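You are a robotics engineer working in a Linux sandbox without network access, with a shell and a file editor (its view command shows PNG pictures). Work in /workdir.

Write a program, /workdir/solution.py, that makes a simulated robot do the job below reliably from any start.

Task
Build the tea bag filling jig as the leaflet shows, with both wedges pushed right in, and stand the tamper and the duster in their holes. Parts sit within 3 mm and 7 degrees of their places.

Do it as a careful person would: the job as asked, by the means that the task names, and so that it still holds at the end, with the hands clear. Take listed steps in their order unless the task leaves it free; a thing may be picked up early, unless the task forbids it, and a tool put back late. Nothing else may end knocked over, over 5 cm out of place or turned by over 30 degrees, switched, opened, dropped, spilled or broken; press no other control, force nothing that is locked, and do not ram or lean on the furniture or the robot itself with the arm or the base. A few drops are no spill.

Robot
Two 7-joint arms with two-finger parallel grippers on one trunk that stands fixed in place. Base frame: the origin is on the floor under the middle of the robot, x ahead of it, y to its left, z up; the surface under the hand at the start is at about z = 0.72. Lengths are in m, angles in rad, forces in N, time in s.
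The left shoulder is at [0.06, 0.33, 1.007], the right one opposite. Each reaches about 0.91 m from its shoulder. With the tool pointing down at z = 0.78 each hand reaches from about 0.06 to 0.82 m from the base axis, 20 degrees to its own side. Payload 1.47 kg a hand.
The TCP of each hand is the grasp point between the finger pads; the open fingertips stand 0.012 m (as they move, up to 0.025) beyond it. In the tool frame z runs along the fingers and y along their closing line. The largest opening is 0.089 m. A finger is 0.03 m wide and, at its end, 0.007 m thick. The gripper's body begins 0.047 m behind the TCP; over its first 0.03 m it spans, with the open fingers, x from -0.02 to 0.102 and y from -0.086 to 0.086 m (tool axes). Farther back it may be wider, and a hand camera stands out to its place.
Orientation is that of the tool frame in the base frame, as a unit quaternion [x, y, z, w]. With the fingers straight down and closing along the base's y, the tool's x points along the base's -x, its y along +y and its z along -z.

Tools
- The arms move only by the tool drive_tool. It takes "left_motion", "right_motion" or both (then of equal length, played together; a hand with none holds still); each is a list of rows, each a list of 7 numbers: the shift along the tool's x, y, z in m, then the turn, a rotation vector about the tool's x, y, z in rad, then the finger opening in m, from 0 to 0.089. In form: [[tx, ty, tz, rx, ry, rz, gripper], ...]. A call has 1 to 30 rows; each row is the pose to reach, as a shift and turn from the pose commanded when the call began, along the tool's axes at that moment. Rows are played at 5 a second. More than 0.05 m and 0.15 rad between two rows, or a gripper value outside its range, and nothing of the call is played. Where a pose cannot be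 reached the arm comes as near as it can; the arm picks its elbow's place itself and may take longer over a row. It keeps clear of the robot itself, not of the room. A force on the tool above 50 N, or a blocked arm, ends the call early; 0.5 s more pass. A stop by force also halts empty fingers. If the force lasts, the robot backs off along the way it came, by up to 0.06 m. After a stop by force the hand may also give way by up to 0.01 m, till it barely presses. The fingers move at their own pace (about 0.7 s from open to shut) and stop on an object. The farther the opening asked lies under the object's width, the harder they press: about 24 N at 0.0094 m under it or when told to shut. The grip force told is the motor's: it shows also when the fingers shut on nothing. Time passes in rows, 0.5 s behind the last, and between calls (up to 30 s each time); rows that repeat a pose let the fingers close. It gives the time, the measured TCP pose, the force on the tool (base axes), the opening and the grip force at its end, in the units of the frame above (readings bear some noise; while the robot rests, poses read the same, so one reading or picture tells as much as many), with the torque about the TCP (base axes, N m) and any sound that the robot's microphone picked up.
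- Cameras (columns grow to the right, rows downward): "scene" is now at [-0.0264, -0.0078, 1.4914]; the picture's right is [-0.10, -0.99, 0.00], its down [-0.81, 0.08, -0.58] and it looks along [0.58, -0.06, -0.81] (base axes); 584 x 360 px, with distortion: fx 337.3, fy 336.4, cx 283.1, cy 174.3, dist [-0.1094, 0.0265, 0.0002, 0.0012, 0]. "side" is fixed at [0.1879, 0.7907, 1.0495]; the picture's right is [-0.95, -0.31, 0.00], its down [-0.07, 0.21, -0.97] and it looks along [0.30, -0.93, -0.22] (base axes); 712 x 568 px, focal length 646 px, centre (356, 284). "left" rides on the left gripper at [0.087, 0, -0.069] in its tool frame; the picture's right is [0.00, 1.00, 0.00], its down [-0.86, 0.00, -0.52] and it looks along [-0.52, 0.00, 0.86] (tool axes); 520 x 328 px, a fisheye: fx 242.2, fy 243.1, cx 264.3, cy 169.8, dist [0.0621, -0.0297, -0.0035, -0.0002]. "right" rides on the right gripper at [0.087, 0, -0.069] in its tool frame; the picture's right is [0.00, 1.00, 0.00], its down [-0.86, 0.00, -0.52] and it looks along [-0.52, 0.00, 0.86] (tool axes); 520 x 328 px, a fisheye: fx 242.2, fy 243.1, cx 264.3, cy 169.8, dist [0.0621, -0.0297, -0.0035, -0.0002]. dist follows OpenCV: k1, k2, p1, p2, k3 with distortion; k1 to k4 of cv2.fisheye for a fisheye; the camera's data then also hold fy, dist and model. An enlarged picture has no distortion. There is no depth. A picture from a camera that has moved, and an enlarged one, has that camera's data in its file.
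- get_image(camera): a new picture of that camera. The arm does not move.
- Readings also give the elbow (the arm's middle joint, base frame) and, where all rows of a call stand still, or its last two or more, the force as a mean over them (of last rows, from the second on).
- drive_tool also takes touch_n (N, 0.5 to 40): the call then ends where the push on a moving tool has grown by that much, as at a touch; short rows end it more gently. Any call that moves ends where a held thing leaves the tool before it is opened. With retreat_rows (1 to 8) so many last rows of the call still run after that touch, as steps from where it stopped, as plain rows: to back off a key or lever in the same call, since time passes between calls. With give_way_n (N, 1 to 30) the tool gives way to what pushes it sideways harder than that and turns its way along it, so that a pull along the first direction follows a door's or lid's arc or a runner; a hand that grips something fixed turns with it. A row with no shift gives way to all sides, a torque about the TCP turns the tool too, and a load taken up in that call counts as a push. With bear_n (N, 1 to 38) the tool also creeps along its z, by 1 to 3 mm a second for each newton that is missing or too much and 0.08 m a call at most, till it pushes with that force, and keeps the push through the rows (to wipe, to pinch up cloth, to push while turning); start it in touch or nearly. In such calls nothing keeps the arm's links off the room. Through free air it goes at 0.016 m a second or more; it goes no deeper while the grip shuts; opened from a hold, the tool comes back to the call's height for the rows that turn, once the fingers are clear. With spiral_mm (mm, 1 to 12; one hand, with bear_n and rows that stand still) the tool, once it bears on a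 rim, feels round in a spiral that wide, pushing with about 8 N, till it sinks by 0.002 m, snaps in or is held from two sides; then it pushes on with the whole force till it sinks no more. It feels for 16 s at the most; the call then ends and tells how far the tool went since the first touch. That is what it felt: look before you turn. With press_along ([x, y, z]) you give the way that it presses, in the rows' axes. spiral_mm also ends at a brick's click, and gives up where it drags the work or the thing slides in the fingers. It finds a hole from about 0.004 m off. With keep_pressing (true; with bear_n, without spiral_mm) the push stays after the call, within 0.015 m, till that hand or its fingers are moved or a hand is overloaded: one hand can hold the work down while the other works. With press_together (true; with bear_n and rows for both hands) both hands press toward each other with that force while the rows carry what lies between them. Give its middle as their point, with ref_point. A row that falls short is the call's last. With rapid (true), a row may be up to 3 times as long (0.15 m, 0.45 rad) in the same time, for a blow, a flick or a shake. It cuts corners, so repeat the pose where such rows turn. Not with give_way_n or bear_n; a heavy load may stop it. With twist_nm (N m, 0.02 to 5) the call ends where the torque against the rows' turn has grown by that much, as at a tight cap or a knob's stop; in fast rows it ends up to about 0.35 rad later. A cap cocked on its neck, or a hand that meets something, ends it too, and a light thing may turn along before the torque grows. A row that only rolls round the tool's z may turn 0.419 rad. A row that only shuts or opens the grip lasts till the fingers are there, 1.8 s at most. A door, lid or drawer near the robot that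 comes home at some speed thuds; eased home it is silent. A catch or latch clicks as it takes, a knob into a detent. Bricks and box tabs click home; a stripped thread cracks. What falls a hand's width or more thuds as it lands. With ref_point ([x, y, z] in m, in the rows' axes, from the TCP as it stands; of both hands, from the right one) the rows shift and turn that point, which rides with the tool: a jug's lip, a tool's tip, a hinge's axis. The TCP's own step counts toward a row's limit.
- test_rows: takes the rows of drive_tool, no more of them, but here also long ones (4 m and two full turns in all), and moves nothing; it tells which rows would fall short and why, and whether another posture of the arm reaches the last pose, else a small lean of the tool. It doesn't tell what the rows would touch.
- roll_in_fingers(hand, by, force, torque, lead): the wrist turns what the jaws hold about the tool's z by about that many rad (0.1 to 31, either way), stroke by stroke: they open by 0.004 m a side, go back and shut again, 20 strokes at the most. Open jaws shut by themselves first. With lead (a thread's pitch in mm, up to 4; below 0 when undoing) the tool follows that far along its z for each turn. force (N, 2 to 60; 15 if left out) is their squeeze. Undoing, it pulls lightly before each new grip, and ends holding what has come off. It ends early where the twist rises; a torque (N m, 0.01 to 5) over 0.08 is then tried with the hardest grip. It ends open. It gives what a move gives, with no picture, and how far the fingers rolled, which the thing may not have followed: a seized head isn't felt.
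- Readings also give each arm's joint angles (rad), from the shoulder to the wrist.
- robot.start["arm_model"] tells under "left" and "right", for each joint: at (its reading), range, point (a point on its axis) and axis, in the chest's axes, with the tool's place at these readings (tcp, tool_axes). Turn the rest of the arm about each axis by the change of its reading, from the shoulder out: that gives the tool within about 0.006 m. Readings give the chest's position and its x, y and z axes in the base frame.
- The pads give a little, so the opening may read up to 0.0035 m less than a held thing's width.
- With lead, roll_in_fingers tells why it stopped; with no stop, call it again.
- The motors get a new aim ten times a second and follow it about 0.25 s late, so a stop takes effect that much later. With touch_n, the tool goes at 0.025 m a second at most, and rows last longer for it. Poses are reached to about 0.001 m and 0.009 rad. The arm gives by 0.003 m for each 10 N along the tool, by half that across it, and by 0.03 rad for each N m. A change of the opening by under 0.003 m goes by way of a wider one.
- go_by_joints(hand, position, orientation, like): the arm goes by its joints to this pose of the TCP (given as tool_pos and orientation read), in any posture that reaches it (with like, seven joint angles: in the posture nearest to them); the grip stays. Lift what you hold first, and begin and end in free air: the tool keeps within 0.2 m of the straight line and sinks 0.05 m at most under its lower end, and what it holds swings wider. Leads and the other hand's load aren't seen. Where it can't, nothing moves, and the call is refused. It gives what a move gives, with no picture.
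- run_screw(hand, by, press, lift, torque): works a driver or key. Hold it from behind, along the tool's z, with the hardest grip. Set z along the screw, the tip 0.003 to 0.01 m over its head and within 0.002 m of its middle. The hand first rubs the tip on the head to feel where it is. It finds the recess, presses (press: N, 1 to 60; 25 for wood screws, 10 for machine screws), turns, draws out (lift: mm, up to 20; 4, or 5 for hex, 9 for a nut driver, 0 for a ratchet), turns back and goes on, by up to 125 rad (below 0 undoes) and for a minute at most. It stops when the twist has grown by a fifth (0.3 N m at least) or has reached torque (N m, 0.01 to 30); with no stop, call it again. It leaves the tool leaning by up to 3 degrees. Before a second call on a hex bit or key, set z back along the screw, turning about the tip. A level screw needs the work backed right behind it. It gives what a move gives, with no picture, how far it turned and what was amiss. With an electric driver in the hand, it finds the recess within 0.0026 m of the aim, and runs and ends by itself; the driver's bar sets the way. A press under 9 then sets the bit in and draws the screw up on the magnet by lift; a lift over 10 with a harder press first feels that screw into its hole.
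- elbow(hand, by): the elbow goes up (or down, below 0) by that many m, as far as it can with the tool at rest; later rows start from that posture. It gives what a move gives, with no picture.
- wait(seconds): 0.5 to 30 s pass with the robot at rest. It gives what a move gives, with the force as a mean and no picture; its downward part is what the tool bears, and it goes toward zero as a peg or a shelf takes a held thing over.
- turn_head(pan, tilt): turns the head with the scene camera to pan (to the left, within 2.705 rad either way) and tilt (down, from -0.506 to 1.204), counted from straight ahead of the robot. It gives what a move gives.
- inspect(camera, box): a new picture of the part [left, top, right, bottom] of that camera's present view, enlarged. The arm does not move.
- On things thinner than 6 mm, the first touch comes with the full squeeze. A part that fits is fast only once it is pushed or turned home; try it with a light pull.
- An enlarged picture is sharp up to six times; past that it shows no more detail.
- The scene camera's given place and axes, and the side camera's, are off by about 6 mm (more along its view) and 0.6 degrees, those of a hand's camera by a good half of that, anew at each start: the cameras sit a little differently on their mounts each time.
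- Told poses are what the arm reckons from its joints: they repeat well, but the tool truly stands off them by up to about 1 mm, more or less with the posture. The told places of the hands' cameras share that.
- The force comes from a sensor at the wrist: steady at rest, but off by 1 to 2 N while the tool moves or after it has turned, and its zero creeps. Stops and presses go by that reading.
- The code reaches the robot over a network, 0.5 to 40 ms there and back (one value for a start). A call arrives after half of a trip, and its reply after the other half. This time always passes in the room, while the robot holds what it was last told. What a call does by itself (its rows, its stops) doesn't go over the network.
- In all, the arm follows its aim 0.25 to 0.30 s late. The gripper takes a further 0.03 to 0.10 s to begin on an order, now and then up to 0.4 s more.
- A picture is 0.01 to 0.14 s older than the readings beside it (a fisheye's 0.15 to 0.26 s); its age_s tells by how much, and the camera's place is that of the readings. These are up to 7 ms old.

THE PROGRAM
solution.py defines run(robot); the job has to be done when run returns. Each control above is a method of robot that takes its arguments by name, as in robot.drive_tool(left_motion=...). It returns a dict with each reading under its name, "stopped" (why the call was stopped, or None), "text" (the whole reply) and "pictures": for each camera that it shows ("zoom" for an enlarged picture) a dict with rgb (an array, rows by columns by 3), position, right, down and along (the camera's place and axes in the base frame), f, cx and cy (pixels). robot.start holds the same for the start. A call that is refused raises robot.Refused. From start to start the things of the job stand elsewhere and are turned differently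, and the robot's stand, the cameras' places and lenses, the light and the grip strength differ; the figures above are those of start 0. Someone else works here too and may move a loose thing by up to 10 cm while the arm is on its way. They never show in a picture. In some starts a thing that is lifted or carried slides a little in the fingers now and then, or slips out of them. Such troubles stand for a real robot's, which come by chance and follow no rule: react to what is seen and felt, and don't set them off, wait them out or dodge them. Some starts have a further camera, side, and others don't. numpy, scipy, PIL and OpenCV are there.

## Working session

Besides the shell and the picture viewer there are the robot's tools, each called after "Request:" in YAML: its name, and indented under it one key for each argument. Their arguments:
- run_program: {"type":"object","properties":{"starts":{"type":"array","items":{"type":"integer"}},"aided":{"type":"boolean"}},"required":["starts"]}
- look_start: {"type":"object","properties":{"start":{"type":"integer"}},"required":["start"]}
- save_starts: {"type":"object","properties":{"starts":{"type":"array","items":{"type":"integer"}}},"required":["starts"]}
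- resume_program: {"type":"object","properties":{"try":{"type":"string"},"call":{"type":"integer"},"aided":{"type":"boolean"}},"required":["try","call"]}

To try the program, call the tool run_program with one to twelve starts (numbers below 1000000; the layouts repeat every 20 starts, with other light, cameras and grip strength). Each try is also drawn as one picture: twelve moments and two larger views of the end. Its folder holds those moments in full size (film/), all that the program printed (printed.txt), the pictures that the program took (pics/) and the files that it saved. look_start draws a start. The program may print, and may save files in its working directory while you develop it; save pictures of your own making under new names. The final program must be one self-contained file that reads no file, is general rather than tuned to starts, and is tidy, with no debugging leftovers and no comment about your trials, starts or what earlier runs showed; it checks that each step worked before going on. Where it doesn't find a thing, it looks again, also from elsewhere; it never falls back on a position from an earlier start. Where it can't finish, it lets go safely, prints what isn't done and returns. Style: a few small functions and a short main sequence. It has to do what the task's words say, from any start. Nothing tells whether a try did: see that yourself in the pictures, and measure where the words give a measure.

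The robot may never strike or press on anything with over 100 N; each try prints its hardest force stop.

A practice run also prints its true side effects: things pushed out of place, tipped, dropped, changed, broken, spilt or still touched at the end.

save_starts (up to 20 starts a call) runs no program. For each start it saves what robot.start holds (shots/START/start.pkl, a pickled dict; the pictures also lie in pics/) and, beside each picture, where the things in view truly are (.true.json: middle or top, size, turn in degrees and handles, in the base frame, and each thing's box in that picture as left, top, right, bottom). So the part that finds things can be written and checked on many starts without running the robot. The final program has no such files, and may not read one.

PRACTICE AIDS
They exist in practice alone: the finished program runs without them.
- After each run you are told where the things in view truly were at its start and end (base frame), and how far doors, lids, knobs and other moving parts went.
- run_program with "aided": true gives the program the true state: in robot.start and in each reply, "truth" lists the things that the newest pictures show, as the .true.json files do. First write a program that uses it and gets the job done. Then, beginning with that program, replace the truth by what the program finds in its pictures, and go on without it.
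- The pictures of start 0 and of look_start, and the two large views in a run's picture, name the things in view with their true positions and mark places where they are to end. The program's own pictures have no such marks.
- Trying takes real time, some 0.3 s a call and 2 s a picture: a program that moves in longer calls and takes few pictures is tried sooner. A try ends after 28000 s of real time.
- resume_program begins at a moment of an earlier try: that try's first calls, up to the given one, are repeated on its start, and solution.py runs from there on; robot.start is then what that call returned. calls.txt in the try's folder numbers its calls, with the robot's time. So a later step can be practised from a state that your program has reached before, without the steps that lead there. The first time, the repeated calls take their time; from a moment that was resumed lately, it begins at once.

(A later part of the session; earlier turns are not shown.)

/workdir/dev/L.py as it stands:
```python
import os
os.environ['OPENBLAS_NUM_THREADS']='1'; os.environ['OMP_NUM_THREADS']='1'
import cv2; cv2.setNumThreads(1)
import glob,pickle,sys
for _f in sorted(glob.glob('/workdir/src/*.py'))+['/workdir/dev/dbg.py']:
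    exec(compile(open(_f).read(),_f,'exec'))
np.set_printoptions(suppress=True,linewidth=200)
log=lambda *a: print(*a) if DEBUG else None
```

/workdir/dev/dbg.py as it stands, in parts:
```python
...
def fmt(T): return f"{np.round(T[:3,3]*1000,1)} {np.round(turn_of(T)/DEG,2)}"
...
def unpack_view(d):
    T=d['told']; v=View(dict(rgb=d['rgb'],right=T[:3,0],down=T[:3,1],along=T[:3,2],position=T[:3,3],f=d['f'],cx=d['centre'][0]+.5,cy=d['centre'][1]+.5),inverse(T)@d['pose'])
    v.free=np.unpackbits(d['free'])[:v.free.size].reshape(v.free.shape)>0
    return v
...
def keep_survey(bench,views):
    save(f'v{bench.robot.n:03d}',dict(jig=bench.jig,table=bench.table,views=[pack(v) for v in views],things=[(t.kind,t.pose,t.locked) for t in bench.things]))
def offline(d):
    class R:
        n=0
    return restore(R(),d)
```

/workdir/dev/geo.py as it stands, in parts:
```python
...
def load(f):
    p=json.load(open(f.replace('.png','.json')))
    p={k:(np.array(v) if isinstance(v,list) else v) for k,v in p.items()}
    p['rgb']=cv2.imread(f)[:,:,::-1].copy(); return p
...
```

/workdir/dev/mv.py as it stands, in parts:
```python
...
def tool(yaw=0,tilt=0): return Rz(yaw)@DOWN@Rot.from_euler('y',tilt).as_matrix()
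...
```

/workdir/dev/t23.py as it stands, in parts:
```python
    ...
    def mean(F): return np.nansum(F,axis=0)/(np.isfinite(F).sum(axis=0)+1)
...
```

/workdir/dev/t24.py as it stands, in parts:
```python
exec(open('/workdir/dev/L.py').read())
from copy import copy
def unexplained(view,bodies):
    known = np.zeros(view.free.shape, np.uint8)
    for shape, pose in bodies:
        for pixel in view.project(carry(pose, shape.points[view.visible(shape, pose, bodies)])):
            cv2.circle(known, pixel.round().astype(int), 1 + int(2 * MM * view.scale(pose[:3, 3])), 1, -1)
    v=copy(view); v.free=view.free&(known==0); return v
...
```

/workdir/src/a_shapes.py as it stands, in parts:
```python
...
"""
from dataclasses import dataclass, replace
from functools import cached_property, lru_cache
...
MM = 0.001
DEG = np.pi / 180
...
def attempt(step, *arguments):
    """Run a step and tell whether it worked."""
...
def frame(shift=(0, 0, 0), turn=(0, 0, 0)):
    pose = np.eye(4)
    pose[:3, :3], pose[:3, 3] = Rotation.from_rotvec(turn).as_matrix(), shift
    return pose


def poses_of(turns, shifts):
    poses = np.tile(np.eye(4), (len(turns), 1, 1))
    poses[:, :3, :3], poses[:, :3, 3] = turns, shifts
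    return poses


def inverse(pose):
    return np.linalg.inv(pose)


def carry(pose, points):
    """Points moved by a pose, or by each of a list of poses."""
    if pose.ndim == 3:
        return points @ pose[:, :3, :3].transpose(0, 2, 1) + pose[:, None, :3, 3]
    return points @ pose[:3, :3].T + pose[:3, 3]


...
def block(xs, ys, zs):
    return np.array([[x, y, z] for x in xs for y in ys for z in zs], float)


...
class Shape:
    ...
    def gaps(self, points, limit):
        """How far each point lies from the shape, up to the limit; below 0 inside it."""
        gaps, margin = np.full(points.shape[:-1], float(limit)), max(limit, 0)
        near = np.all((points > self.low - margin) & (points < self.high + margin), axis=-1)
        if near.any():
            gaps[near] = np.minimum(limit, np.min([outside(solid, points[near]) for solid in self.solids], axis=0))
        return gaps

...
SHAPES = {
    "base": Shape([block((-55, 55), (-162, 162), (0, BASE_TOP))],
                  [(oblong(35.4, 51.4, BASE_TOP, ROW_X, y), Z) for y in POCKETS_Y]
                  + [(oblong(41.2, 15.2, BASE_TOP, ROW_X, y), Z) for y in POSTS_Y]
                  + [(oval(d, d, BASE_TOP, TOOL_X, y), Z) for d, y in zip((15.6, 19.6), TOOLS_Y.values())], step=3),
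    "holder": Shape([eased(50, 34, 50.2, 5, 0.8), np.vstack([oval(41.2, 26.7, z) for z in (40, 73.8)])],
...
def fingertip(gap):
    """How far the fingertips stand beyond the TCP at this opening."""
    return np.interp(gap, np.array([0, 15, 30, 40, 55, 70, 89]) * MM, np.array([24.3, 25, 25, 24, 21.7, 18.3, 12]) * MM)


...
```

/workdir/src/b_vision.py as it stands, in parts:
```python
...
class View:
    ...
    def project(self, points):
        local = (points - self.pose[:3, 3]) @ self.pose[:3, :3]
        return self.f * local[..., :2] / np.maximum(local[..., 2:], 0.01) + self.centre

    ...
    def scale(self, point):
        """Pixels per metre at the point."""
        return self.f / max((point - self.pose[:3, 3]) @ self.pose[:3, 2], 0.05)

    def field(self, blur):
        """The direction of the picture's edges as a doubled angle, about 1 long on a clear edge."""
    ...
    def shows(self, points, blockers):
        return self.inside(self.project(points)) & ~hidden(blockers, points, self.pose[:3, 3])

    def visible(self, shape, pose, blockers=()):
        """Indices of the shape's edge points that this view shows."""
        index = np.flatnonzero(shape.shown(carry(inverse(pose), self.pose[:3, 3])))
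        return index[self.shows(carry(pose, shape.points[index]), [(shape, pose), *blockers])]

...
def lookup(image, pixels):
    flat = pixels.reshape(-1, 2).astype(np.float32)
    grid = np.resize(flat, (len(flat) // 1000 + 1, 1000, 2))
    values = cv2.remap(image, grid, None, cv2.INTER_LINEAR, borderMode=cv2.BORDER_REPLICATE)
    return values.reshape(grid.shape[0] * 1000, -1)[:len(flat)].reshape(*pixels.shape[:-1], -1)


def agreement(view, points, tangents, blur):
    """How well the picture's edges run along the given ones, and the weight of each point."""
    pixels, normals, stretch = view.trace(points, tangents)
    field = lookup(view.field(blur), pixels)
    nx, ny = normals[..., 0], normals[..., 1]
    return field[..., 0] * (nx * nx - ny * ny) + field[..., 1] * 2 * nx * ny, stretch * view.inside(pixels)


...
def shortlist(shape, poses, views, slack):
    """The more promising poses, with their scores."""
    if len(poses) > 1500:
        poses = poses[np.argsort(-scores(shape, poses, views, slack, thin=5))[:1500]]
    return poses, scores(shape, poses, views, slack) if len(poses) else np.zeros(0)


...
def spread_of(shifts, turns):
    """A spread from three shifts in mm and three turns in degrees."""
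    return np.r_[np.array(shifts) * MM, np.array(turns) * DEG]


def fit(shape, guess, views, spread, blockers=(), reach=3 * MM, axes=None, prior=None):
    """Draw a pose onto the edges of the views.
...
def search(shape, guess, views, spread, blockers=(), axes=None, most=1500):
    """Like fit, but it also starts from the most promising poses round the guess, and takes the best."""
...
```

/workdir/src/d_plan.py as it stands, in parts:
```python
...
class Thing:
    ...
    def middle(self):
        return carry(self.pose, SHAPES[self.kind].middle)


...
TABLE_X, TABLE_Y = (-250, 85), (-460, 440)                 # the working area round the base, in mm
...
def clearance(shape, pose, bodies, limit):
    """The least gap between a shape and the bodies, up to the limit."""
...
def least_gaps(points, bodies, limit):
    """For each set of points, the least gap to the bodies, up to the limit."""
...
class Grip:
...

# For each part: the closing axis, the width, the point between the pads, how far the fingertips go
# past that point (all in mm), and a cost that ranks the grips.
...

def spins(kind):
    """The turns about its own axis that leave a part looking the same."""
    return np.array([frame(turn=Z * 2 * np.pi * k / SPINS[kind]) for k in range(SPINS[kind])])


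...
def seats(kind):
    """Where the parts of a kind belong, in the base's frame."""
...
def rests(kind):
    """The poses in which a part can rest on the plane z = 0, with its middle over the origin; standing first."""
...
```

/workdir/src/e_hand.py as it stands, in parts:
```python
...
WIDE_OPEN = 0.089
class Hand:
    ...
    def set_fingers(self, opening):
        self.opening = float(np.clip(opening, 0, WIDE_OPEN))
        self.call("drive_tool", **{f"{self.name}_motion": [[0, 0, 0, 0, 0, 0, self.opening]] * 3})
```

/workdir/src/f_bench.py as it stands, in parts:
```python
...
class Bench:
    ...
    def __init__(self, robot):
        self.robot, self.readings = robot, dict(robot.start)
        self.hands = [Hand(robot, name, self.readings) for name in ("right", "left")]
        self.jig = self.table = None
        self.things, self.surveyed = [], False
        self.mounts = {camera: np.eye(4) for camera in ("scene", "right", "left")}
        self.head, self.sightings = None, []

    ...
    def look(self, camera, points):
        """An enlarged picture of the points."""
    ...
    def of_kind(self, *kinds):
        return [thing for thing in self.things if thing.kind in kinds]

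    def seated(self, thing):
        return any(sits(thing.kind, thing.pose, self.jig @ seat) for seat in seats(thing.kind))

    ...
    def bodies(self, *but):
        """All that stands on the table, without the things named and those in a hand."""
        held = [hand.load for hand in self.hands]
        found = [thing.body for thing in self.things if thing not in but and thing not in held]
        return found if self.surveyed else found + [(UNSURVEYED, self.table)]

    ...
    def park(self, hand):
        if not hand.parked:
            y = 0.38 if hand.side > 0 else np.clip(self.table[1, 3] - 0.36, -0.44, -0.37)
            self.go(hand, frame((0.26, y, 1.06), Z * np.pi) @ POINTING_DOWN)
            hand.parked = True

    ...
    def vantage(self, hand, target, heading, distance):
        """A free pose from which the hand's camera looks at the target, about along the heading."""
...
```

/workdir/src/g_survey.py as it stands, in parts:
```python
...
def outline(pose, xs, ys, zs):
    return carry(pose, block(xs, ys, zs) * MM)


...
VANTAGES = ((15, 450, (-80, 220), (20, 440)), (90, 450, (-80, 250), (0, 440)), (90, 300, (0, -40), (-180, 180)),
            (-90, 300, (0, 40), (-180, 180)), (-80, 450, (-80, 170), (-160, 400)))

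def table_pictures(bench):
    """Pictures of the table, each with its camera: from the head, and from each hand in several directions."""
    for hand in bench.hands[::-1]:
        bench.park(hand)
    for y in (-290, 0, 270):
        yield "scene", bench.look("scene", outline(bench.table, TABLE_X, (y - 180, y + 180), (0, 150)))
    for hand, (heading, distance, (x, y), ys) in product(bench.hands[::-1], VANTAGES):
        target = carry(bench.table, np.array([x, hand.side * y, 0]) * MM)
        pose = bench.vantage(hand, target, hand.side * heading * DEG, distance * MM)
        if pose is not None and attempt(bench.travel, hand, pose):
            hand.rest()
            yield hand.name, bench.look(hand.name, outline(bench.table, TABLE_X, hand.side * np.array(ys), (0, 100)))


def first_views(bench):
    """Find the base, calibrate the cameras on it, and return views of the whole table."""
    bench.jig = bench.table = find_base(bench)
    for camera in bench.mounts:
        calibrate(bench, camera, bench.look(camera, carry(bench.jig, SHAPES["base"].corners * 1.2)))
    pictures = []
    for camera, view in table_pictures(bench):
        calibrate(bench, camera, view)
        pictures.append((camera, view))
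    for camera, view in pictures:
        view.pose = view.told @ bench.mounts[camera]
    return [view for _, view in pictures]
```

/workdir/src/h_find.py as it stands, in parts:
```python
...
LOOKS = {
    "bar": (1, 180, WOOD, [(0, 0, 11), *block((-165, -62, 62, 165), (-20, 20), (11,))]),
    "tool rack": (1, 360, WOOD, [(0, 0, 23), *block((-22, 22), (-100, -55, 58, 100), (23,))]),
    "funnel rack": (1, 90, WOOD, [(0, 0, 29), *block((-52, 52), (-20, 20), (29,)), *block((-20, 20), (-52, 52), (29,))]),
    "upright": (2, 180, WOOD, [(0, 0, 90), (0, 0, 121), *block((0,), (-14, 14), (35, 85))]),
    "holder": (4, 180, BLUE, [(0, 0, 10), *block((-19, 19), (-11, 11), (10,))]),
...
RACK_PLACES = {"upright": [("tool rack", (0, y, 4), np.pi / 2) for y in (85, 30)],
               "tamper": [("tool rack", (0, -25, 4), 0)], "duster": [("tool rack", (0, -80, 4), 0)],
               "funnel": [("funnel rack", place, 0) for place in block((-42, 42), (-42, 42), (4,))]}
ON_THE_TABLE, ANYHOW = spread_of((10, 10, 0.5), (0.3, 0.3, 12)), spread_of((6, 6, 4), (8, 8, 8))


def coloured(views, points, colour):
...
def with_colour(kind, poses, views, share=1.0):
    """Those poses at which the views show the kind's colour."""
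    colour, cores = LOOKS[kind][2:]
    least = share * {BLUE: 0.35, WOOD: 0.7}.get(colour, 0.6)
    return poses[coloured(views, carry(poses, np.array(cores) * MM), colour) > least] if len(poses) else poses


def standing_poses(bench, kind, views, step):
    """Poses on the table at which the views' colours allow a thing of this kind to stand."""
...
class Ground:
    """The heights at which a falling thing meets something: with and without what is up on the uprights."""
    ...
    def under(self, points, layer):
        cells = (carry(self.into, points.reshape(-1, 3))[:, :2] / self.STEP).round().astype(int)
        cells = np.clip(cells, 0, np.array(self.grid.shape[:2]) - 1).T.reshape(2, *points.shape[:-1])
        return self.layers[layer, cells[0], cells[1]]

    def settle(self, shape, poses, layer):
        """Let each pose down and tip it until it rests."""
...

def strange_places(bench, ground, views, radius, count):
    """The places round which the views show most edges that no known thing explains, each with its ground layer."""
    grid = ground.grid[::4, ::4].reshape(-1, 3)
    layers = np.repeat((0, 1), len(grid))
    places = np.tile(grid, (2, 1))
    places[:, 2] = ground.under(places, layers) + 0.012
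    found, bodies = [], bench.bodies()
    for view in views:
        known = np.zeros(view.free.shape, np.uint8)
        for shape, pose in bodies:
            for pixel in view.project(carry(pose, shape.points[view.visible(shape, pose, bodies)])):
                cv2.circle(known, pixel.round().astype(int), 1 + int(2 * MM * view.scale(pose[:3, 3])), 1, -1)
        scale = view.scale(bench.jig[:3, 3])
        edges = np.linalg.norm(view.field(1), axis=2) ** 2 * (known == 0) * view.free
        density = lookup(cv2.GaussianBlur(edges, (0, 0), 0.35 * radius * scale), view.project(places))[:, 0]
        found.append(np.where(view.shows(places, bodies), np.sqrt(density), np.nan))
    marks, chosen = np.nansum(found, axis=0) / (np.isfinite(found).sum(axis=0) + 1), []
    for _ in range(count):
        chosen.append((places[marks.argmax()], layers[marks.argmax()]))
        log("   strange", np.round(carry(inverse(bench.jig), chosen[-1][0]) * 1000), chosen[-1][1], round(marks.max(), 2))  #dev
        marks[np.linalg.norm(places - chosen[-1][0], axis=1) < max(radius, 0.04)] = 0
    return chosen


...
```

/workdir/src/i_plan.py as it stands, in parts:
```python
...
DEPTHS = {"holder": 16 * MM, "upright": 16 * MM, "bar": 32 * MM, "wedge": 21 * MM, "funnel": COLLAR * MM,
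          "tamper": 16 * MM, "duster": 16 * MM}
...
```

```bash
cd /workdir; python - <<'E'
import re
p='src/h_find.py'; s=open(p).read()
i=s.index('def strange_places'); 
s=s[:i]+'''def unexplained(views, bodies):
    """Copies of the views that leave out the edges of the bodies."""
    copies = [copy(view) for view in views]
    for view in copies:
        known = np.zeros(view.free.shape, np.uint8)
        for shape, pose in bodies:
            for pixel in view.project(carry(pose, shape.points[view.visible(shape, pose, bodies)])):
                cv2.circle(known, pixel.round().astype(int), 1 + int(2 * MM * view.scale(pose[:3, 3])), 1, -1)
        view.free = view.free & (known == 0)
    return copies


def clutter(views, bodies, places, radius):
    """How thickly edges that none of the bodies explains lie round each place."""
    found = []
    for view, rest in zip(views, unexplained(views, bodies)):
        edges = np.linalg.norm(view.field(1), axis=2) ** 2 * rest.free
        density = cv2.GaussianBlur(edges, (0, 0), 0.35 * radius * view.scale(places.mean(axis=0)))
        found.append(np.where(view.shows(places, bodies), lookup(density, view.project(places))[:, 0], np.nan))
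    return np.nansum(found, axis=0) / (np.isfinite(found).sum(axis=0) + 1)


def strange_places(bench, ground, views, radius):
    """The places where such edges have grown most since the first survey, each with its layer of the ground."""
    grid = ground.grid[::4, ::4].reshape(-1, 3)
    places, layers = np.tile(grid, (2, 1)), np.repeat((0, 1), len(grid))
    places[:, 2] = ground.under(places, layers) + 0.012
    growth = clutter(views, bench.bodies(), places, radius) - clutter(*bench.at_first, places, radius)
    for _ in range(12):
        best = growth.argmax()
        log("   strange", np.round(carry(inverse(bench.jig), places[best]) * 1000), layers[best], round(growth[best], 2))  #dev
        yield places[best], layers[best]
        growth[np.linalg.norm(places - places[best], axis=1) < max(0.8 * radius, 0.03)] = -1


def dropped_poses(kind, ground, place, layer):
    """Many poses in which a thing may have come to rest near a place."""
    chance, count, shape = np.random.default_rng(0), 20000, SHAPES[kind]
    shifts = chance.uniform(-1, 1, (count, 3)) * (0.015 + 0.5 * shape.radius)
    turns = Rotation.from_rotvec(Z * chance.uniform(0, 2 * np.pi, (count, 1))).as_matrix()
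    ways = np.array(rests(kind))[np.arange(count) % len(rests(kind))]
    return ground.settle(shape, poses_of(turns, place + shifts) @ ways, layer)


def mark_of(shape, match, views, blockers):
    """How far the views bear a match out, from 0 to 2."""
    total, length = 0.0, 1e-9
    for view in views:
        index = view.visible(shape, match.pose, blockers)
        if len(index):
            fitting, weight = agreement(view, carry(match.pose, shape.points[index]),
                                        shape.tangents[index] @ match.pose[:3, :3].T, 1)
            total, length = total + fitting * weight @ shape.lengths[index], length + weight @ shape.lengths[index]
    return (total / length + match.quality) * min(1, match.seen / 0.3)


def matches_among(bench, shape, poses, views, step, count, spread=ON_THE_TABLE):
    """Fits that start from the most promising poses, each with its mark."""
    poses, marks = shortlist(shape, np.reshape(poses, (-1, 4, 4)), views, step)
    middles, found = carry(poses, shape.middle[None])[:, 0], []
    while len(found) < count and np.any(marks > 0.15):
        best = marks.argmax()
        marks[np.linalg.norm(middles - middles[best], axis=1) < max(0.015, 0.25 * shape.radius)] = 0
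        match = fit(shape, poses[best], views, spread, bench.bodies(), 1.2 * step, frame(middles[best]))
        found.append((mark_of(shape, match, views, bench.bodies()), match.pose))
    return found


def match_lists(bench, kind, views, earlier):
    """Lists of matches for things: in racks and seats, as they were earlier, standing elsewhere, and fallen."""
    shape, rest = SHAPES[kind], unexplained(views, bench.bodies())
    step = 0.008 if shape.radius > 0.08 else 0.005
    places = [rack.pose @ frame(np.array(place) * MM, Z * turn)
              for name, place, turn in RACK_PLACES.get(kind, ()) for rack in bench.of_kind(name)]
    yield matches_among(bench, shape, places, rest, step, 8)
    yield matches_among(bench, shape, standing_poses(bench, kind, views, step), rest, step, 2 * LOOKS[kind][0] + 3)
    if bench.at_first and kind in DEPTHS:
        for pose in earlier + [bench.jig @ seat for seat in seats(kind)]:
            match = search(shape, pose, rest, ANYHOW, bench.bodies(), most=5000)
            yield [(mark_of(shape, match, rest, bench.bodies()), match.pose)]
        ground, ways = Ground(bench), len(rests(kind))
        for place, layer in strange_places(bench, ground, views, shape.radius):
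            seeing = [k for k, view in enumerate(views) if view.shows(place[None], bench.bodies())[0]]
            poses = dropped_poses(kind, ground, place, layer)
            poses = [with_colour(kind, poses[way::ways], [views[k] for k in seeing], 0.5) for way in range(ways)]
            yield [match for some in poses for match in
                   matches_among(bench, shape, some, [rest[k] for k in seeing], 0.004 + 0.02 * shape.radius, 1, ANYHOW)]


def adopt(bench, kind, matches, least):
    """Add the best matches that do not run into what is known, till there are enough things of the kind."""
    for mark, pose in sorted(matches, key=lambda pair: -pair[0]):
        thing, dots = Thing(kind, pose), carry(pose, SHAPES[kind].dots)
        if mark > least and bench.missing(kind):
            room = least_gaps(dots[None, dots[:, 2] > thing.middle[2]], bench.bodies(), 0.01)[0]
            apart = all(np.linalg.norm(other.middle - thing.middle) > 0.012 for other in bench.of_kind(kind))
            if apart and (room > -4 * MM or bench.seated(thing)):
                log("   adopt", kind, round(mark, 2), round(room * 1000), fmt(inverse(bench.jig) @ pose))  #dev
                bench.things.append(thing)


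def seek(bench, views, lost=()):
    """Look in the views for all that is missing; the search for a kind ends early on matches that leave no doubt."""
    for kind in filter(bench.missing, LOOKS):
        matches = []
        for found in match_lists(bench, kind, views, [thing.pose for thing in lost if thing.kind == kind]):
            matches += found
            log("   find", kind, sorted((round(float(m), 2) for m, _ in found), reverse=True)[:7])  #dev
            adopt(bench, kind, found, CERTAIN)
            if not bench.missing(kind):
                break
        adopt(bench, kind, matches, LIKELY)


def follow_base(bench, views):
    """Move the jig, with all that is seated in it, to where the views show its base."""
    jig = [thing for thing in bench.things if thing.kind == "base" or bench.seated(thing)]
    for reach in (4, 50):
        match = search(SHAPES["base"], bench.jig, views, spread_of((reach, reach, 0.3), (0.05, 0.05, 0.5 + reach / 6)),
                       [thing.body for thing in jig[1:]] if reach < 10 else (), most=5000)
        log("   base", round(match.quality, 2), fmt(inverse(bench.jig) @ match.pose))  #dev
        if match.quality > 0.6:
            for thing in jig:
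                thing.pose = match.pose @ inverse(bench.jig) @ thing.pose
            bench.jig = match.pose
            return


def still_there(bench, thing, views):
    shape, others = SHAPES[thing.kind], bench.bodies(thing)
    match = fit(shape, thing.pose, views, spread_of((2, 2, 1), (1, 1, 2)), others)
    log("   stock", thing.kind, bench.seated(thing), round(match.quality, 2), round(mark_of(shape, match, views, others), 2), fmt(inverse(thing.pose) @ match.pose))  #dev
    thing.pose = match.pose
    return mark_of(shape, match, views, others) > LIKELY


def take_stock(bench, swerves=(0, 25, -25)):
    """Look over the table again, if need be from other sides too: keep what is in its place and seek the rest."""
    for swerve in swerves:
        views = [view for _, view in table_pictures(bench, swerve)]
        keep_survey(bench, views)  #dev
        follow_base(bench, views)
        lost = [thing for thing in bench.things[1:] if not still_there(bench, thing, views)]
        bench.things = [thing for thing in bench.things if thing not in lost]
        seek(bench, views, lost)
        if not bench.missing(*LOOKS):
            return


def survey(bench):
    """Find everything for the first time."""
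    views = first_views(bench)
    keep_survey(bench, views)  #dev
    bench.things = [Thing("base", bench.jig)]
    seek(bench, views)
    if bench.missing(*LOOKS):
        take_stock(bench, (25, -25))
    bench.at_first = views, bench.bodies()
'''
s=s.replace('''ON_THE_TABLE, ANYHOW = spread_of((10, 10, 0.5), (0.3, 0.3, 12)), spread_of((6, 6, 4), (8, 8, 8))
''','''ON_THE_TABLE, ANYHOW = spread_of((10, 10, 0.5), (0.3, 0.3, 12)), spread_of((6, 6, 4), (8, 8, 8))
LIKELY, CERTAIN = 1.12, 1.35                 # marks of a match
''')
open(p,'w').write(s)

p='src/a_shapes.py'; s=open(p).read()
s=s.replace('from dataclasses import','from copy import copy\nfrom dataclasses import')
open(p,'w').write(s)

p='src/f_bench.py'; s=open(p).read()
s=s.replace('''        self.things, self.surveyed = [], False
''','''        self.things, self.surveyed, self.at_first = [], False, None
''')
s=s.replace('''    def seated(self, thing):''','''    def missing(self, *kinds):
        return any(len(self.of_kind(kind)) < LOOKS[kind][0] for kind in kinds)

    def seated(self, thing):''')
open(p,'w').write(s)

p='src/g_survey.py'; s=open(p).read()
a=s.index('def table_pictures'); b=s.index('def first_views')
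s=s[:a]+'''def table_pictures(bench, swerve=0):
    """Pictures of the table, each with its camera: from the head, and from each hand in several directions."""
    bench.surveyed = False
    for hand in bench.hands[::-1]:
        bench.park(hand)
        hand.set_fingers(WIDE_OPEN)
    for y in (-290, 0, 270):
        yield "scene", bench.look("scene", outline(bench.table, TABLE_X, (y - 180, y + 180), (0, 150)))
    for hand, (heading, distance, (x, y), ys) in product(bench.hands[::-1], VANTAGES):
        target = carry(bench.table, np.array([x, hand.side * y, 0]) * MM)
        pose = bench.vantage(hand, target, hand.side * (heading + swerve) * DEG, distance * MM)
        if pose is not None and attempt(bench.travel, hand, pose):
            hand.rest()
            yield hand.name, bench.look(hand.name, outline(bench.table, TABLE_X, hand.side * np.array(ys), (0, 100)))
    bench.surveyed = True


'''+s[b:]
open(p,'w').write(s)
E
cat > dev/t21.py <<'E'
exec(open('/workdir/dev/L.py').read())
# offline take_stock on a saved vNNN.pkl
DEBUG=True
def stock_offline(f):
    D=os.path.dirname(f)
    d=pickle.load(open(f,'rb')); sn=pickle.load(open(sorted(glob.glob(D+'/s*_*.pkl'))[0],'rb')); b=offline(sn)
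    b.at_first=([unpack_view(v) for v in pickle.load(open(sorted(glob.glob(D+'/v*.pkl'))[0],'rb'))['views']],[t.body for t in b.things])
    b.jig,b.table,b.things=d['jig'],d['table'],[Thing(*t) for t in d['things']]
    return b,[unpack_view(v) for v in d['views']]
if __name__=='__main__' and len(sys.argv)>1:
  for f in sys.argv[1:]:
    b,vs=stock_offline(f); lines=[]
    log=lambda *a: lines.append(' '.join(map(str,a)))
    table_pictures=lambda b,s: [(0,v) for v in vs]; keep_survey=lambda *a:0
    t=time.time(); take_stock(b,(0,)); print(f,f'{time.time()-t:.0f}s',{k:LOOKS[k][0]-len(b.of_kind(k)) for k in LOOKS if LOOKS[k][0]!=len(b.of_kind(k))})
    print('   stock',*[l.split()[1][:3]+l.split()[4] for l in lines if 'stock' in l])
    for l in lines:
        if 'stock' not in l: print(l)
E
(python dev/t21.py runs/017_start1/v218.pkl runs/017_start3/v531.pkl > /tmp/a.txt & python dev/t21.py runs/017_start6/v527.pkl runs/017_start6/v283.pkl runs/017_start6/v406.pkl > /tmp/b.txt; wait); cat /tmp/a.txt /tmp/b.txt
```

```text
runs/017_start1/v218.pkl 33s {}
   stock bar1.58 too0.87 fun0.91 upr0.11 upr1.38 hol1.58 hol1.59 hol1.58 hol1.54 dus1.54 tam1.42 fun1.42 fun1.42 fun1.42 fun1.29 wed1.62 wed1.41
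   base 0.81 [0.  0.  0.3] [-0.   -0.03 -0.07]
   find upright []
   find upright [0.28]
   find upright [0.28]
   find upright [0.12]
   find upright [0.28]
   strange [-34.  68.  36.] 0 0.21
   find upright [1.58, 0.54, 0.37]
   adopt upright 1.58 3 [-140.3   17.6   18.5] [-20.18  80.38  16.94]
runs/017_start3/v531.pkl 30s {}
   stock bar1.59 too0.91 fun0.9 upr1.5 upr1.36 hol1.63 hol1.61 hol1.53 hol1.63 fun0.19 fun1.63 fun1.69 fun1.63 wed1.56 wed1.49 dus1.41 tam1.42
   base 0.83 [0.  0.1 0. ] [ 0.   -0.01  0.  ]
   find funnel []
   find funnel [0.75]
   find funnel [0.38]
   find funnel [0.56]
   find funnel [0.57]
   find funnel [0.68]
   find funnel [0.42]
   strange [ 14. 228.  41.] 0 0.37
   find funnel [1.48, 0.63, 0.52]
   adopt funnel 1.48 10 [-20.8 296.1  36.9] [ 32.7   68.84 -45.57]
runs/017_start6/v527.pkl 41s {}
   stock bar1.68 too0.93 fun0.92 upr1.45 upr1.41 hol1.62 hol1.61 hol1.58 hol1.66 dus1.45 tam1.52 fun1.75 fun1.7 fun1.69 wed1.63 wed1.6 fun0.31
   base 0.81 [ 0.  0. -0.] [-0.   -0.01 -0.02]
   find funnel []
   find funnel [0.78, 0.64, 0.58, 0.58, 0.1]
   find funnel [0.29]
   find funnel [0.53]
   find funnel [0.32]
   find funnel [0.08]
   find funnel [0.48]
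   strange [-34. -84.  36.] 0 0.35
   find funnel [1.47, 0.96, 0.51]
   adopt funnel 1.47 10 [ -7.4 -18.4  31.3] [  80.79   38.84 -107.68]
runs/017_start6/v283.pkl 16s {}
   stock bar1.82 too0.96 fun0.94 upr1.43 upr1.2 hol1.67 hol1.65 hol1.62 hol1.7 dus1.45 tam1.45 fun1.64 fun1.63 fun1.7 fun1.54 wed0.28 wed1.68
   base 0.84 [-0.1 -0.1 -0. ] [ 0.01 -0.01 -0.01]
   find wedge []
   find wedge [1.66, 1.06, 0.99, 0.93, 0.86, 0.71, 0.66]
   adopt wedge 1.66 10 [-164.    79.3   -0.2] [-0.01  0.   -1.37]
runs/017_start6/v406.pkl 30s {}
   stock bar1.8 too0.97 fun0.92 upr1.48 upr1.4 hol1.62 hol1.65 hol1.61 hol1.68 dus1.44 tam1.56 fun1.65 fun0.35 fun1.71 fun1.45 wed1.65 wed1.5
   base 0.81 [-0.  -0.   0.1] [-0.   -0.01  0.01]
   find funnel [0.02]
   find funnel [0.85, 0.62, 0.56]
   find funnel [0.67]
   find funnel [0.34]
   find funnel [0.22]
   find funnel [0.29]
   find funnel [0.38]
   strange [-34. -84.  36.] 0 0.34
   find funnel [1.43, 1.05, 0.58]
   adopt funnel 1.43 10 [ -9.2 -17.8  30.4] [  78.92   39.78 -107.76]
```

```bash
cd /workdir; python - <<'E'
p='src/d_plan.py'; s=open(p).read()
a=s.index('# For each part: the closing axis'); b=s.index('def spins(kind)')
s=s[:a]+'''# For each part: the closing axis, the width, the point between the pads, how far the fingertips go past that
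# point (all in mm; the shorter reaches are for a part that lies flat), and a cost that ranks the grips.
HOLDS = {
    "holder": [(Y, 34, (0, 0, 38), (11,), 0), (Y, 34, (0, 0, 43), (7,), 0.4), (X, 50, (0, 0, 38), (11,), 0.3),
               (X, 50, (0, 0, 43), (7,), 0.7), (Y, 34, (0, 0, 25), (5, -3), 1.5), (X, 50, (0, 0, 25), (3, -4), 1.5)],
    "upright": [(X, 14, (0, 0, 104), (14, 6), 0), (X, 14, (0, 0, 116), (10,), 0.4), (Y, 26, (0, 0, 113), (12,), 0.2),
                (Y, 40, (0, 0, 86), (10,), 0.3), (Y, 40, (0, 0, 62), (4, -3, -9), 1), (X, 14, (0, 0, 62), (6, -2), 1.5)],
    "bar": [(Y, 54, (x, 0, 6), (4,), abs(x) / 25) for x in (*range(-45, 46, 15), -170, -120, 120, 170)],
    "wedge": [hold for side in (-1, 1) for hold in ((side * Y, 18, (20, 0, 9), (6.5,), 0),
                                                    (side * Y, 18, (10.5, 0, 9), (6.5, 3.5), 1.5),
                                                    (side * Z, 18, (10.5, 0, 9), (6.5, 3.5), 1.5))],
    "funnel": [(Y, 52, (0, 0, 69), (12, 6), 0), (Y, 16, (0, 0, 22), (6, -1), 1.5)],
    "tamper": [(Y, 22, (0, 0, 83), (12, 6), 0), (Y, 14, (0, 0, 42), (5, -1, -6), 1)],
    "duster": [(Y, 18, (0, 0, 56), (10,), 0), (Y, 20, (0, 0, 72), (12,), 0.5), (Y, 18, (0, 0, 38), (6, 0, -5), 1)],
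}
LIFTING_COST = 3                             # a grip that costs more is only good for sliding a part
SPINS = {"holder": 2, "upright": 2, "bar": 2, "wedge": 1, "funnel": 24, "tamper": 24, "duster": 24}


def contact(shape, grip):
    """How far the patch extends in which both pads bear on the part."""
    pad = block(np.arange(-14, 15), (0,), np.arange(-38, -1)) * MM + Z * fingertip(grip.width)
    faces = [carry(grip.tool, pad + Y * side * (grip.width / 2 - 0.2 * MM)) for side in (-1, 1)]
    touching = pad[np.all(shape.gaps(np.array(faces), MM) < 0, axis=0)]
    return np.ptp(touching, axis=0).max() if len(touching) else 0


@lru_cache(None)
def grips(kind):
    """All ways to hold a part: each hold with the fingers leaning about the closing axis."""
    found, shape = [], SHAPES[kind]
    for across, width, point, pasts, cost in HOLDS[kind]:
        level = np.eye(4)
        down = -X if across[2] else -Z
        level[:3] = np.column_stack([np.cross(across, down), across, down, np.array(point) * MM])
        for lean, (rank, past) in product(np.arange(-180, 180, 10) * DEG, enumerate(pasts)):
            reach = past * MM - fingertip(width * MM) - (kind in ("bar", "wedge")) * 13 * MM * abs(np.sin(lean))
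            grip = Grip(level @ frame(turn=Y * lean) @ frame(Z * reach), width * MM, cost + 0.7 * rank)
            if contact(shape, grip) > 6 * MM and clearance(grip.hand(8 * MM), grip.tool, [(shape, np.eye(4))], 0.01) > 3 * MM:
                found.append(grip)
    return found


'''+s[b:]
open(p,'w').write(s)
E
cat > dev/t25.py <<'E'
exec(open('/workdir/dev/L.py').read())
for kind in HOLDS:
    print(kind,len(grips(kind)))
    G={}
    for g in grips(kind):
        z=g.tool[:3,2]; a=g.tool[:3,1]; down=-X if abs(a[2])>.5 else -Z
        lean=np.arctan2(z@np.cross(a,down),z@down)/DEG
        G.setdefault((round(g.width*1000),tuple(a.round().astype(int).tolist()),round(g.cost,2)),[]).append(f"{lean:.0f}:{contact(SHAPES[kind],g)*1000:.0f}")
    for k,v in G.items():
        if kind!='bar' or k[2]<0.1: print('  ',k,' '.join(x for x in v if kind=='wedge' or not x.startswith('-')))
E
python dev/t25.py
```

```text
holder 271
   (34, (0, 1, 0), 0.0) 0:28 10:28 20:28 30:29 40:30 50:32 60:32 70:32 80:31 90:29 100:32 110:36 120:36 130:36 140:36 170:36
   (34, (0, 1, 0), 0.4) 0:28 10:28 20:28 30:28 40:28 50:27 60:26 70:26 80:26 90:25 100:28 110:32 120:36 130:36 140:36 170:36
   (50, (1, 0, 0), 0.3) 0:24 10:28 20:28 30:28 40:28 50:28 60:28 70:28 80:27 90:25 100:27 110:28 120:31 130:36 140:36 150:36
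   (50, (1, 0, 0), 0.7) 0:24 10:26 20:27 30:28 40:27 50:27 60:24 70:23 80:21 90:20 100:22 110:24 120:27 130:33 140:36 150:36
   (34, (0, 1, 0), 1.5) 0:28 10:30 20:33 30:34 40:34 50:34 60:33 70:30 80:28 90:28 100:28 110:30 120:32 130:34 140:34 150:34 160:32 170:30
   (34, (0, 1, 0), 2.2) 0:28 10:28 20:28 30:28 40:28 50:28 60:28 70:28 80:28 90:28 100:28 110:28 120:28 130:28 140:28 150:28 160:28 170:28
   (50, (1, 0, 0), 1.5) 0:25 10:27 20:28 30:28 40:28 50:28 60:28 70:28 80:28 90:28 100:28 110:28 120:28 130:28 140:28 150:28 160:28 170:27
   (50, (1, 0, 0), 2.2) 0:24 10:25 20:25 30:25 40:25 50:26 60:28 70:28 80:28 90:28 100:28 110:28 120:28 130:26 140:25 150:25 160:25 170:25
upright 262
   (14, (1, 0, 0), 0.7) 0:25 10:27 20:28 30:28 40:28 50:28 60:28 70:28 80:28 90:28 100:28 110:30 120:35 130:36 140:36
   (14, (1, 0, 0), 0.0) 0:33 10:35 20:36 30:36 40:36 50:35 60:33 70:30 80:30 90:31 100:34 110:36 120:36 130:36
   (14, (1, 0, 0), 0.4) 0:24 10:28 20:28 30:28 40:28 50:28 60:28 70:27 80:25 90:23 100:25 110:34 120:36 130:36
   (26, (0, 1, 0), 0.2) 0:22 10:23
   (40, (0, 1, 0), 0.3) 0:16 10:18 20:19 30:22 40:24 50:24 60:24 70:24 80:24 90:22 100:24 110:24 120:24 130:28 140:35
   (40, (0, 1, 0), 2.4) 0:21 10:22 20:22 30:20 40:16 50:11 60:8 120:8 130:11 140:16 150:27 160:36
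   (40, (0, 1, 0), 1.0) 0:34 10:35 20:35 30:33 40:29 50:27 60:28 70:28 80:28 90:28 100:28 110:28 120:28 130:27 140:29 150:36
   (40, (0, 1, 0), 1.7) 0:27 10:28 20:28 30:26 40:22 50:18 60:19 70:20 80:25 90:28 100:25 110:20 120:19 130:18 140:22 150:33
   (14, (1, 0, 0), 1.5) 30:36 40:36 50:36 60:35 70:30 80:28 90:28 100:28 110:30 120:35 130:36 140:36 150:36
   (14, (1, 0, 0), 2.2) 0:36 10:36 20:36 30:36 40:34 50:32 60:28 70:28 80:28 90:28 100:28 110:28 120:28 130:33 140:36 150:36 160:36 170:36
bar 214
   (54, (0, 1, 0), 0.0) 0:28 10:28 20:24 30:18 40:15 50:18 150:18 160:24 170:28
wedge 262
   (18, (0, -1, 0), 0.0) -180:13 -170:13 -160:13 -150:10 -30:10 -20:13 -10:13 0:13 10:14 20:15 30:16 40:18 50:19 60:19 70:19 80:18 90:16 100:18 110:19 120:19 130:19 140:18 150:16 160:15 170:14
   (18, (0, -1, 0), 1.5) -180:16 -170:18 -160:19 -150:19 -140:15 -130:12 -120:10 -110:9 -100:9 -90:16 -80:9 -70:9 -60:10 -50:12 -40:15 -30:19 -20:19 -10:18 0:16 10:18 20:19 30:19 40:15 50:12 60:10 70:9 80:9 90:16 100:9 110:9 120:10 130:12 140:15 150:19 160:19 170:18
   (18, (0, -1, 0), 2.2) -180:16 -170:17 -160:18 -150:15 -140:10 -40:10 -30:15 -20:18 -10:17 0:16 10:17 20:18 30:15 40:10 140:10 150:15 160:18 170:17
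   (18, (0, 0, -1), 1.5) -180:16 -170:17 -160:19 -150:19 -140:15 -130:12 -120:10 -110:9 -100:8 -80:8 -70:9 -60:10 -50:12 -40:15 -30:19 -20:19 -10:17 0:16 10:17 20:19 30:19 40:15 50:12 60:10 70:9 80:8 100:8 110:9 120:10 130:12 140:15 150:19 160:19 170:17
   (18, (0, 0, -1), 2.2) -180:16 -170:17 -160:17 -150:14 -140:10 -40:10 -30:14 -20:17 -10:17 0:16 10:17 20:17 30:14 40:10 140:10 150:14 160:17 170:17
   (18, (0, 1, 0), 0.0) -180:13 -170:14 -160:15 -150:16 -140:18 -130:19 -120:19 -110:19 -100:18 -90:16 -80:18 -70:19 -60:19 -50:19 -40:18 -30:16 -20:15 -10:14 0:13 10:13 20:13 30:10 150:10 160:13 170:13
   (18, (0, 1, 0), 1.5) -180:16 -170:18 -160:19 -150:19 -140:15 -130:12 -120:10 -110:9 -100:9 -90:16 -80:9 -70:9 -60:10 -50:12 -40:15 -30:19 -20:19 -10:18 0:16 10:18 20:19 30:19 40:15 50:12 60:10 70:9 80:9 90:16 100:9 110:9 120:10 130:12 140:15 150:19 160:19 170:18
   (18, (0, 1, 0), 2.2) -180:16 -170:17 -160:18 -150:15 -140:10 -40:10 -30:15 -20:18 -10:17 0:16 10:17 20:18 30:15 40:10 140:10 150:15 160:18 170:17
   (18, (0, 0, 1), 1.5) -180:16 -170:17 -160:19 -150:19 -140:15 -130:12 -120:10 -110:9 -100:8 -80:8 -70:9 -60:10 -50:12 -40:15 -30:19 -20:19 -10:17 0:16 10:17 20:19 30:19 40:15 50:12 60:10 70:9 80:8 100:8 110:9 120:10 130:12 140:15 150:19 160:19 170:17
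   (18, (0, 0, 1), 2.2) -180:16 -170:17 -160:17 -150:14 -140:10 -40:10 -30:14 -20:17 -10:17 0:16 10:17 20:17 30:14 40:10 140:10 150:14 160:17 170:17
funnel 98
   (52, (0, 1, 0), 0.7) 0:9 10:10 20:10 30:10 40:10 50:12 60:12 70:12 80:12 90:11 100:12 110:12 120:12 130:12 140:10 150:10
   (52, (0, 1, 0), 0.0) 0:11 10:12 20:12 30:12 40:12 50:12 60:12 70:12 80:12 90:11 100:12 110:12 120:12 130:12 140:12
   (16, (0, 1, 0), 1.5) 90:28 100:28 110:28 120:24 130:21 140:20 150:22 160:23 170:24
   (16, (0, 1, 0), 2.2) 80:7 100:7 110:11 120:12 130:13 140:13 150:15 160:16 170:17
tamper 123
   (22, (0, 1, 0), 0.0) 0:14 10:14 20:14 30:14 40:12 50:12 60:14 70:14 80:14 90:14 100:14 110:14 120:14 130:12 140:12 150:14
   (22, (0, 1, 0), 0.7) 0:11 10:11 20:11 30:11 40:12 50:12 60:14 70:14 80:14 90:14 100:14 110:14 120:14 130:12 140:12 150:11
   (14, (0, 1, 0), 1.0) 50:20 60:22 70:27 80:28 90:28 100:28 110:27 120:22 130:20 140:22 150:30 160:36 170:36
   (14, (0, 1, 0), 1.7) 50:12 60:12 70:10 110:10 120:12 130:12 140:16 150:24 160:35 170:36
   (14, (0, 1, 0), 2.4) 50:7 130:7 140:11 150:19 160:30 170:31
duster 122
   (18, (0, 1, 0), 0.0) 40:29 50:19 60:23 70:23 80:23 90:25 100:23 110:23 120:23 130:21 140:26 150:36 160:36 170:36
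   (20, (0, 1, 0), 0.5) 0:7 10:7 20:6 40:6 50:6
   (18, (0, 1, 0), 1.0) 30:28 40:22 50:21 60:24 70:28 80:28 90:28 100:28 110:28 120:24 130:21 140:23 150:32 160:36 170:36
   (18, (0, 1, 0), 1.7) 20:36 30:22 40:16 50:14 60:14 70:14 80:13 100:13 110:14 120:14 130:14 140:17 150:26 160:32 170:33
   (18, (0, 1, 0), 2.4) 0:36 10:36 20:36 30:17 40:11 50:8 130:8 140:12 150:21 160:27 170:28
```

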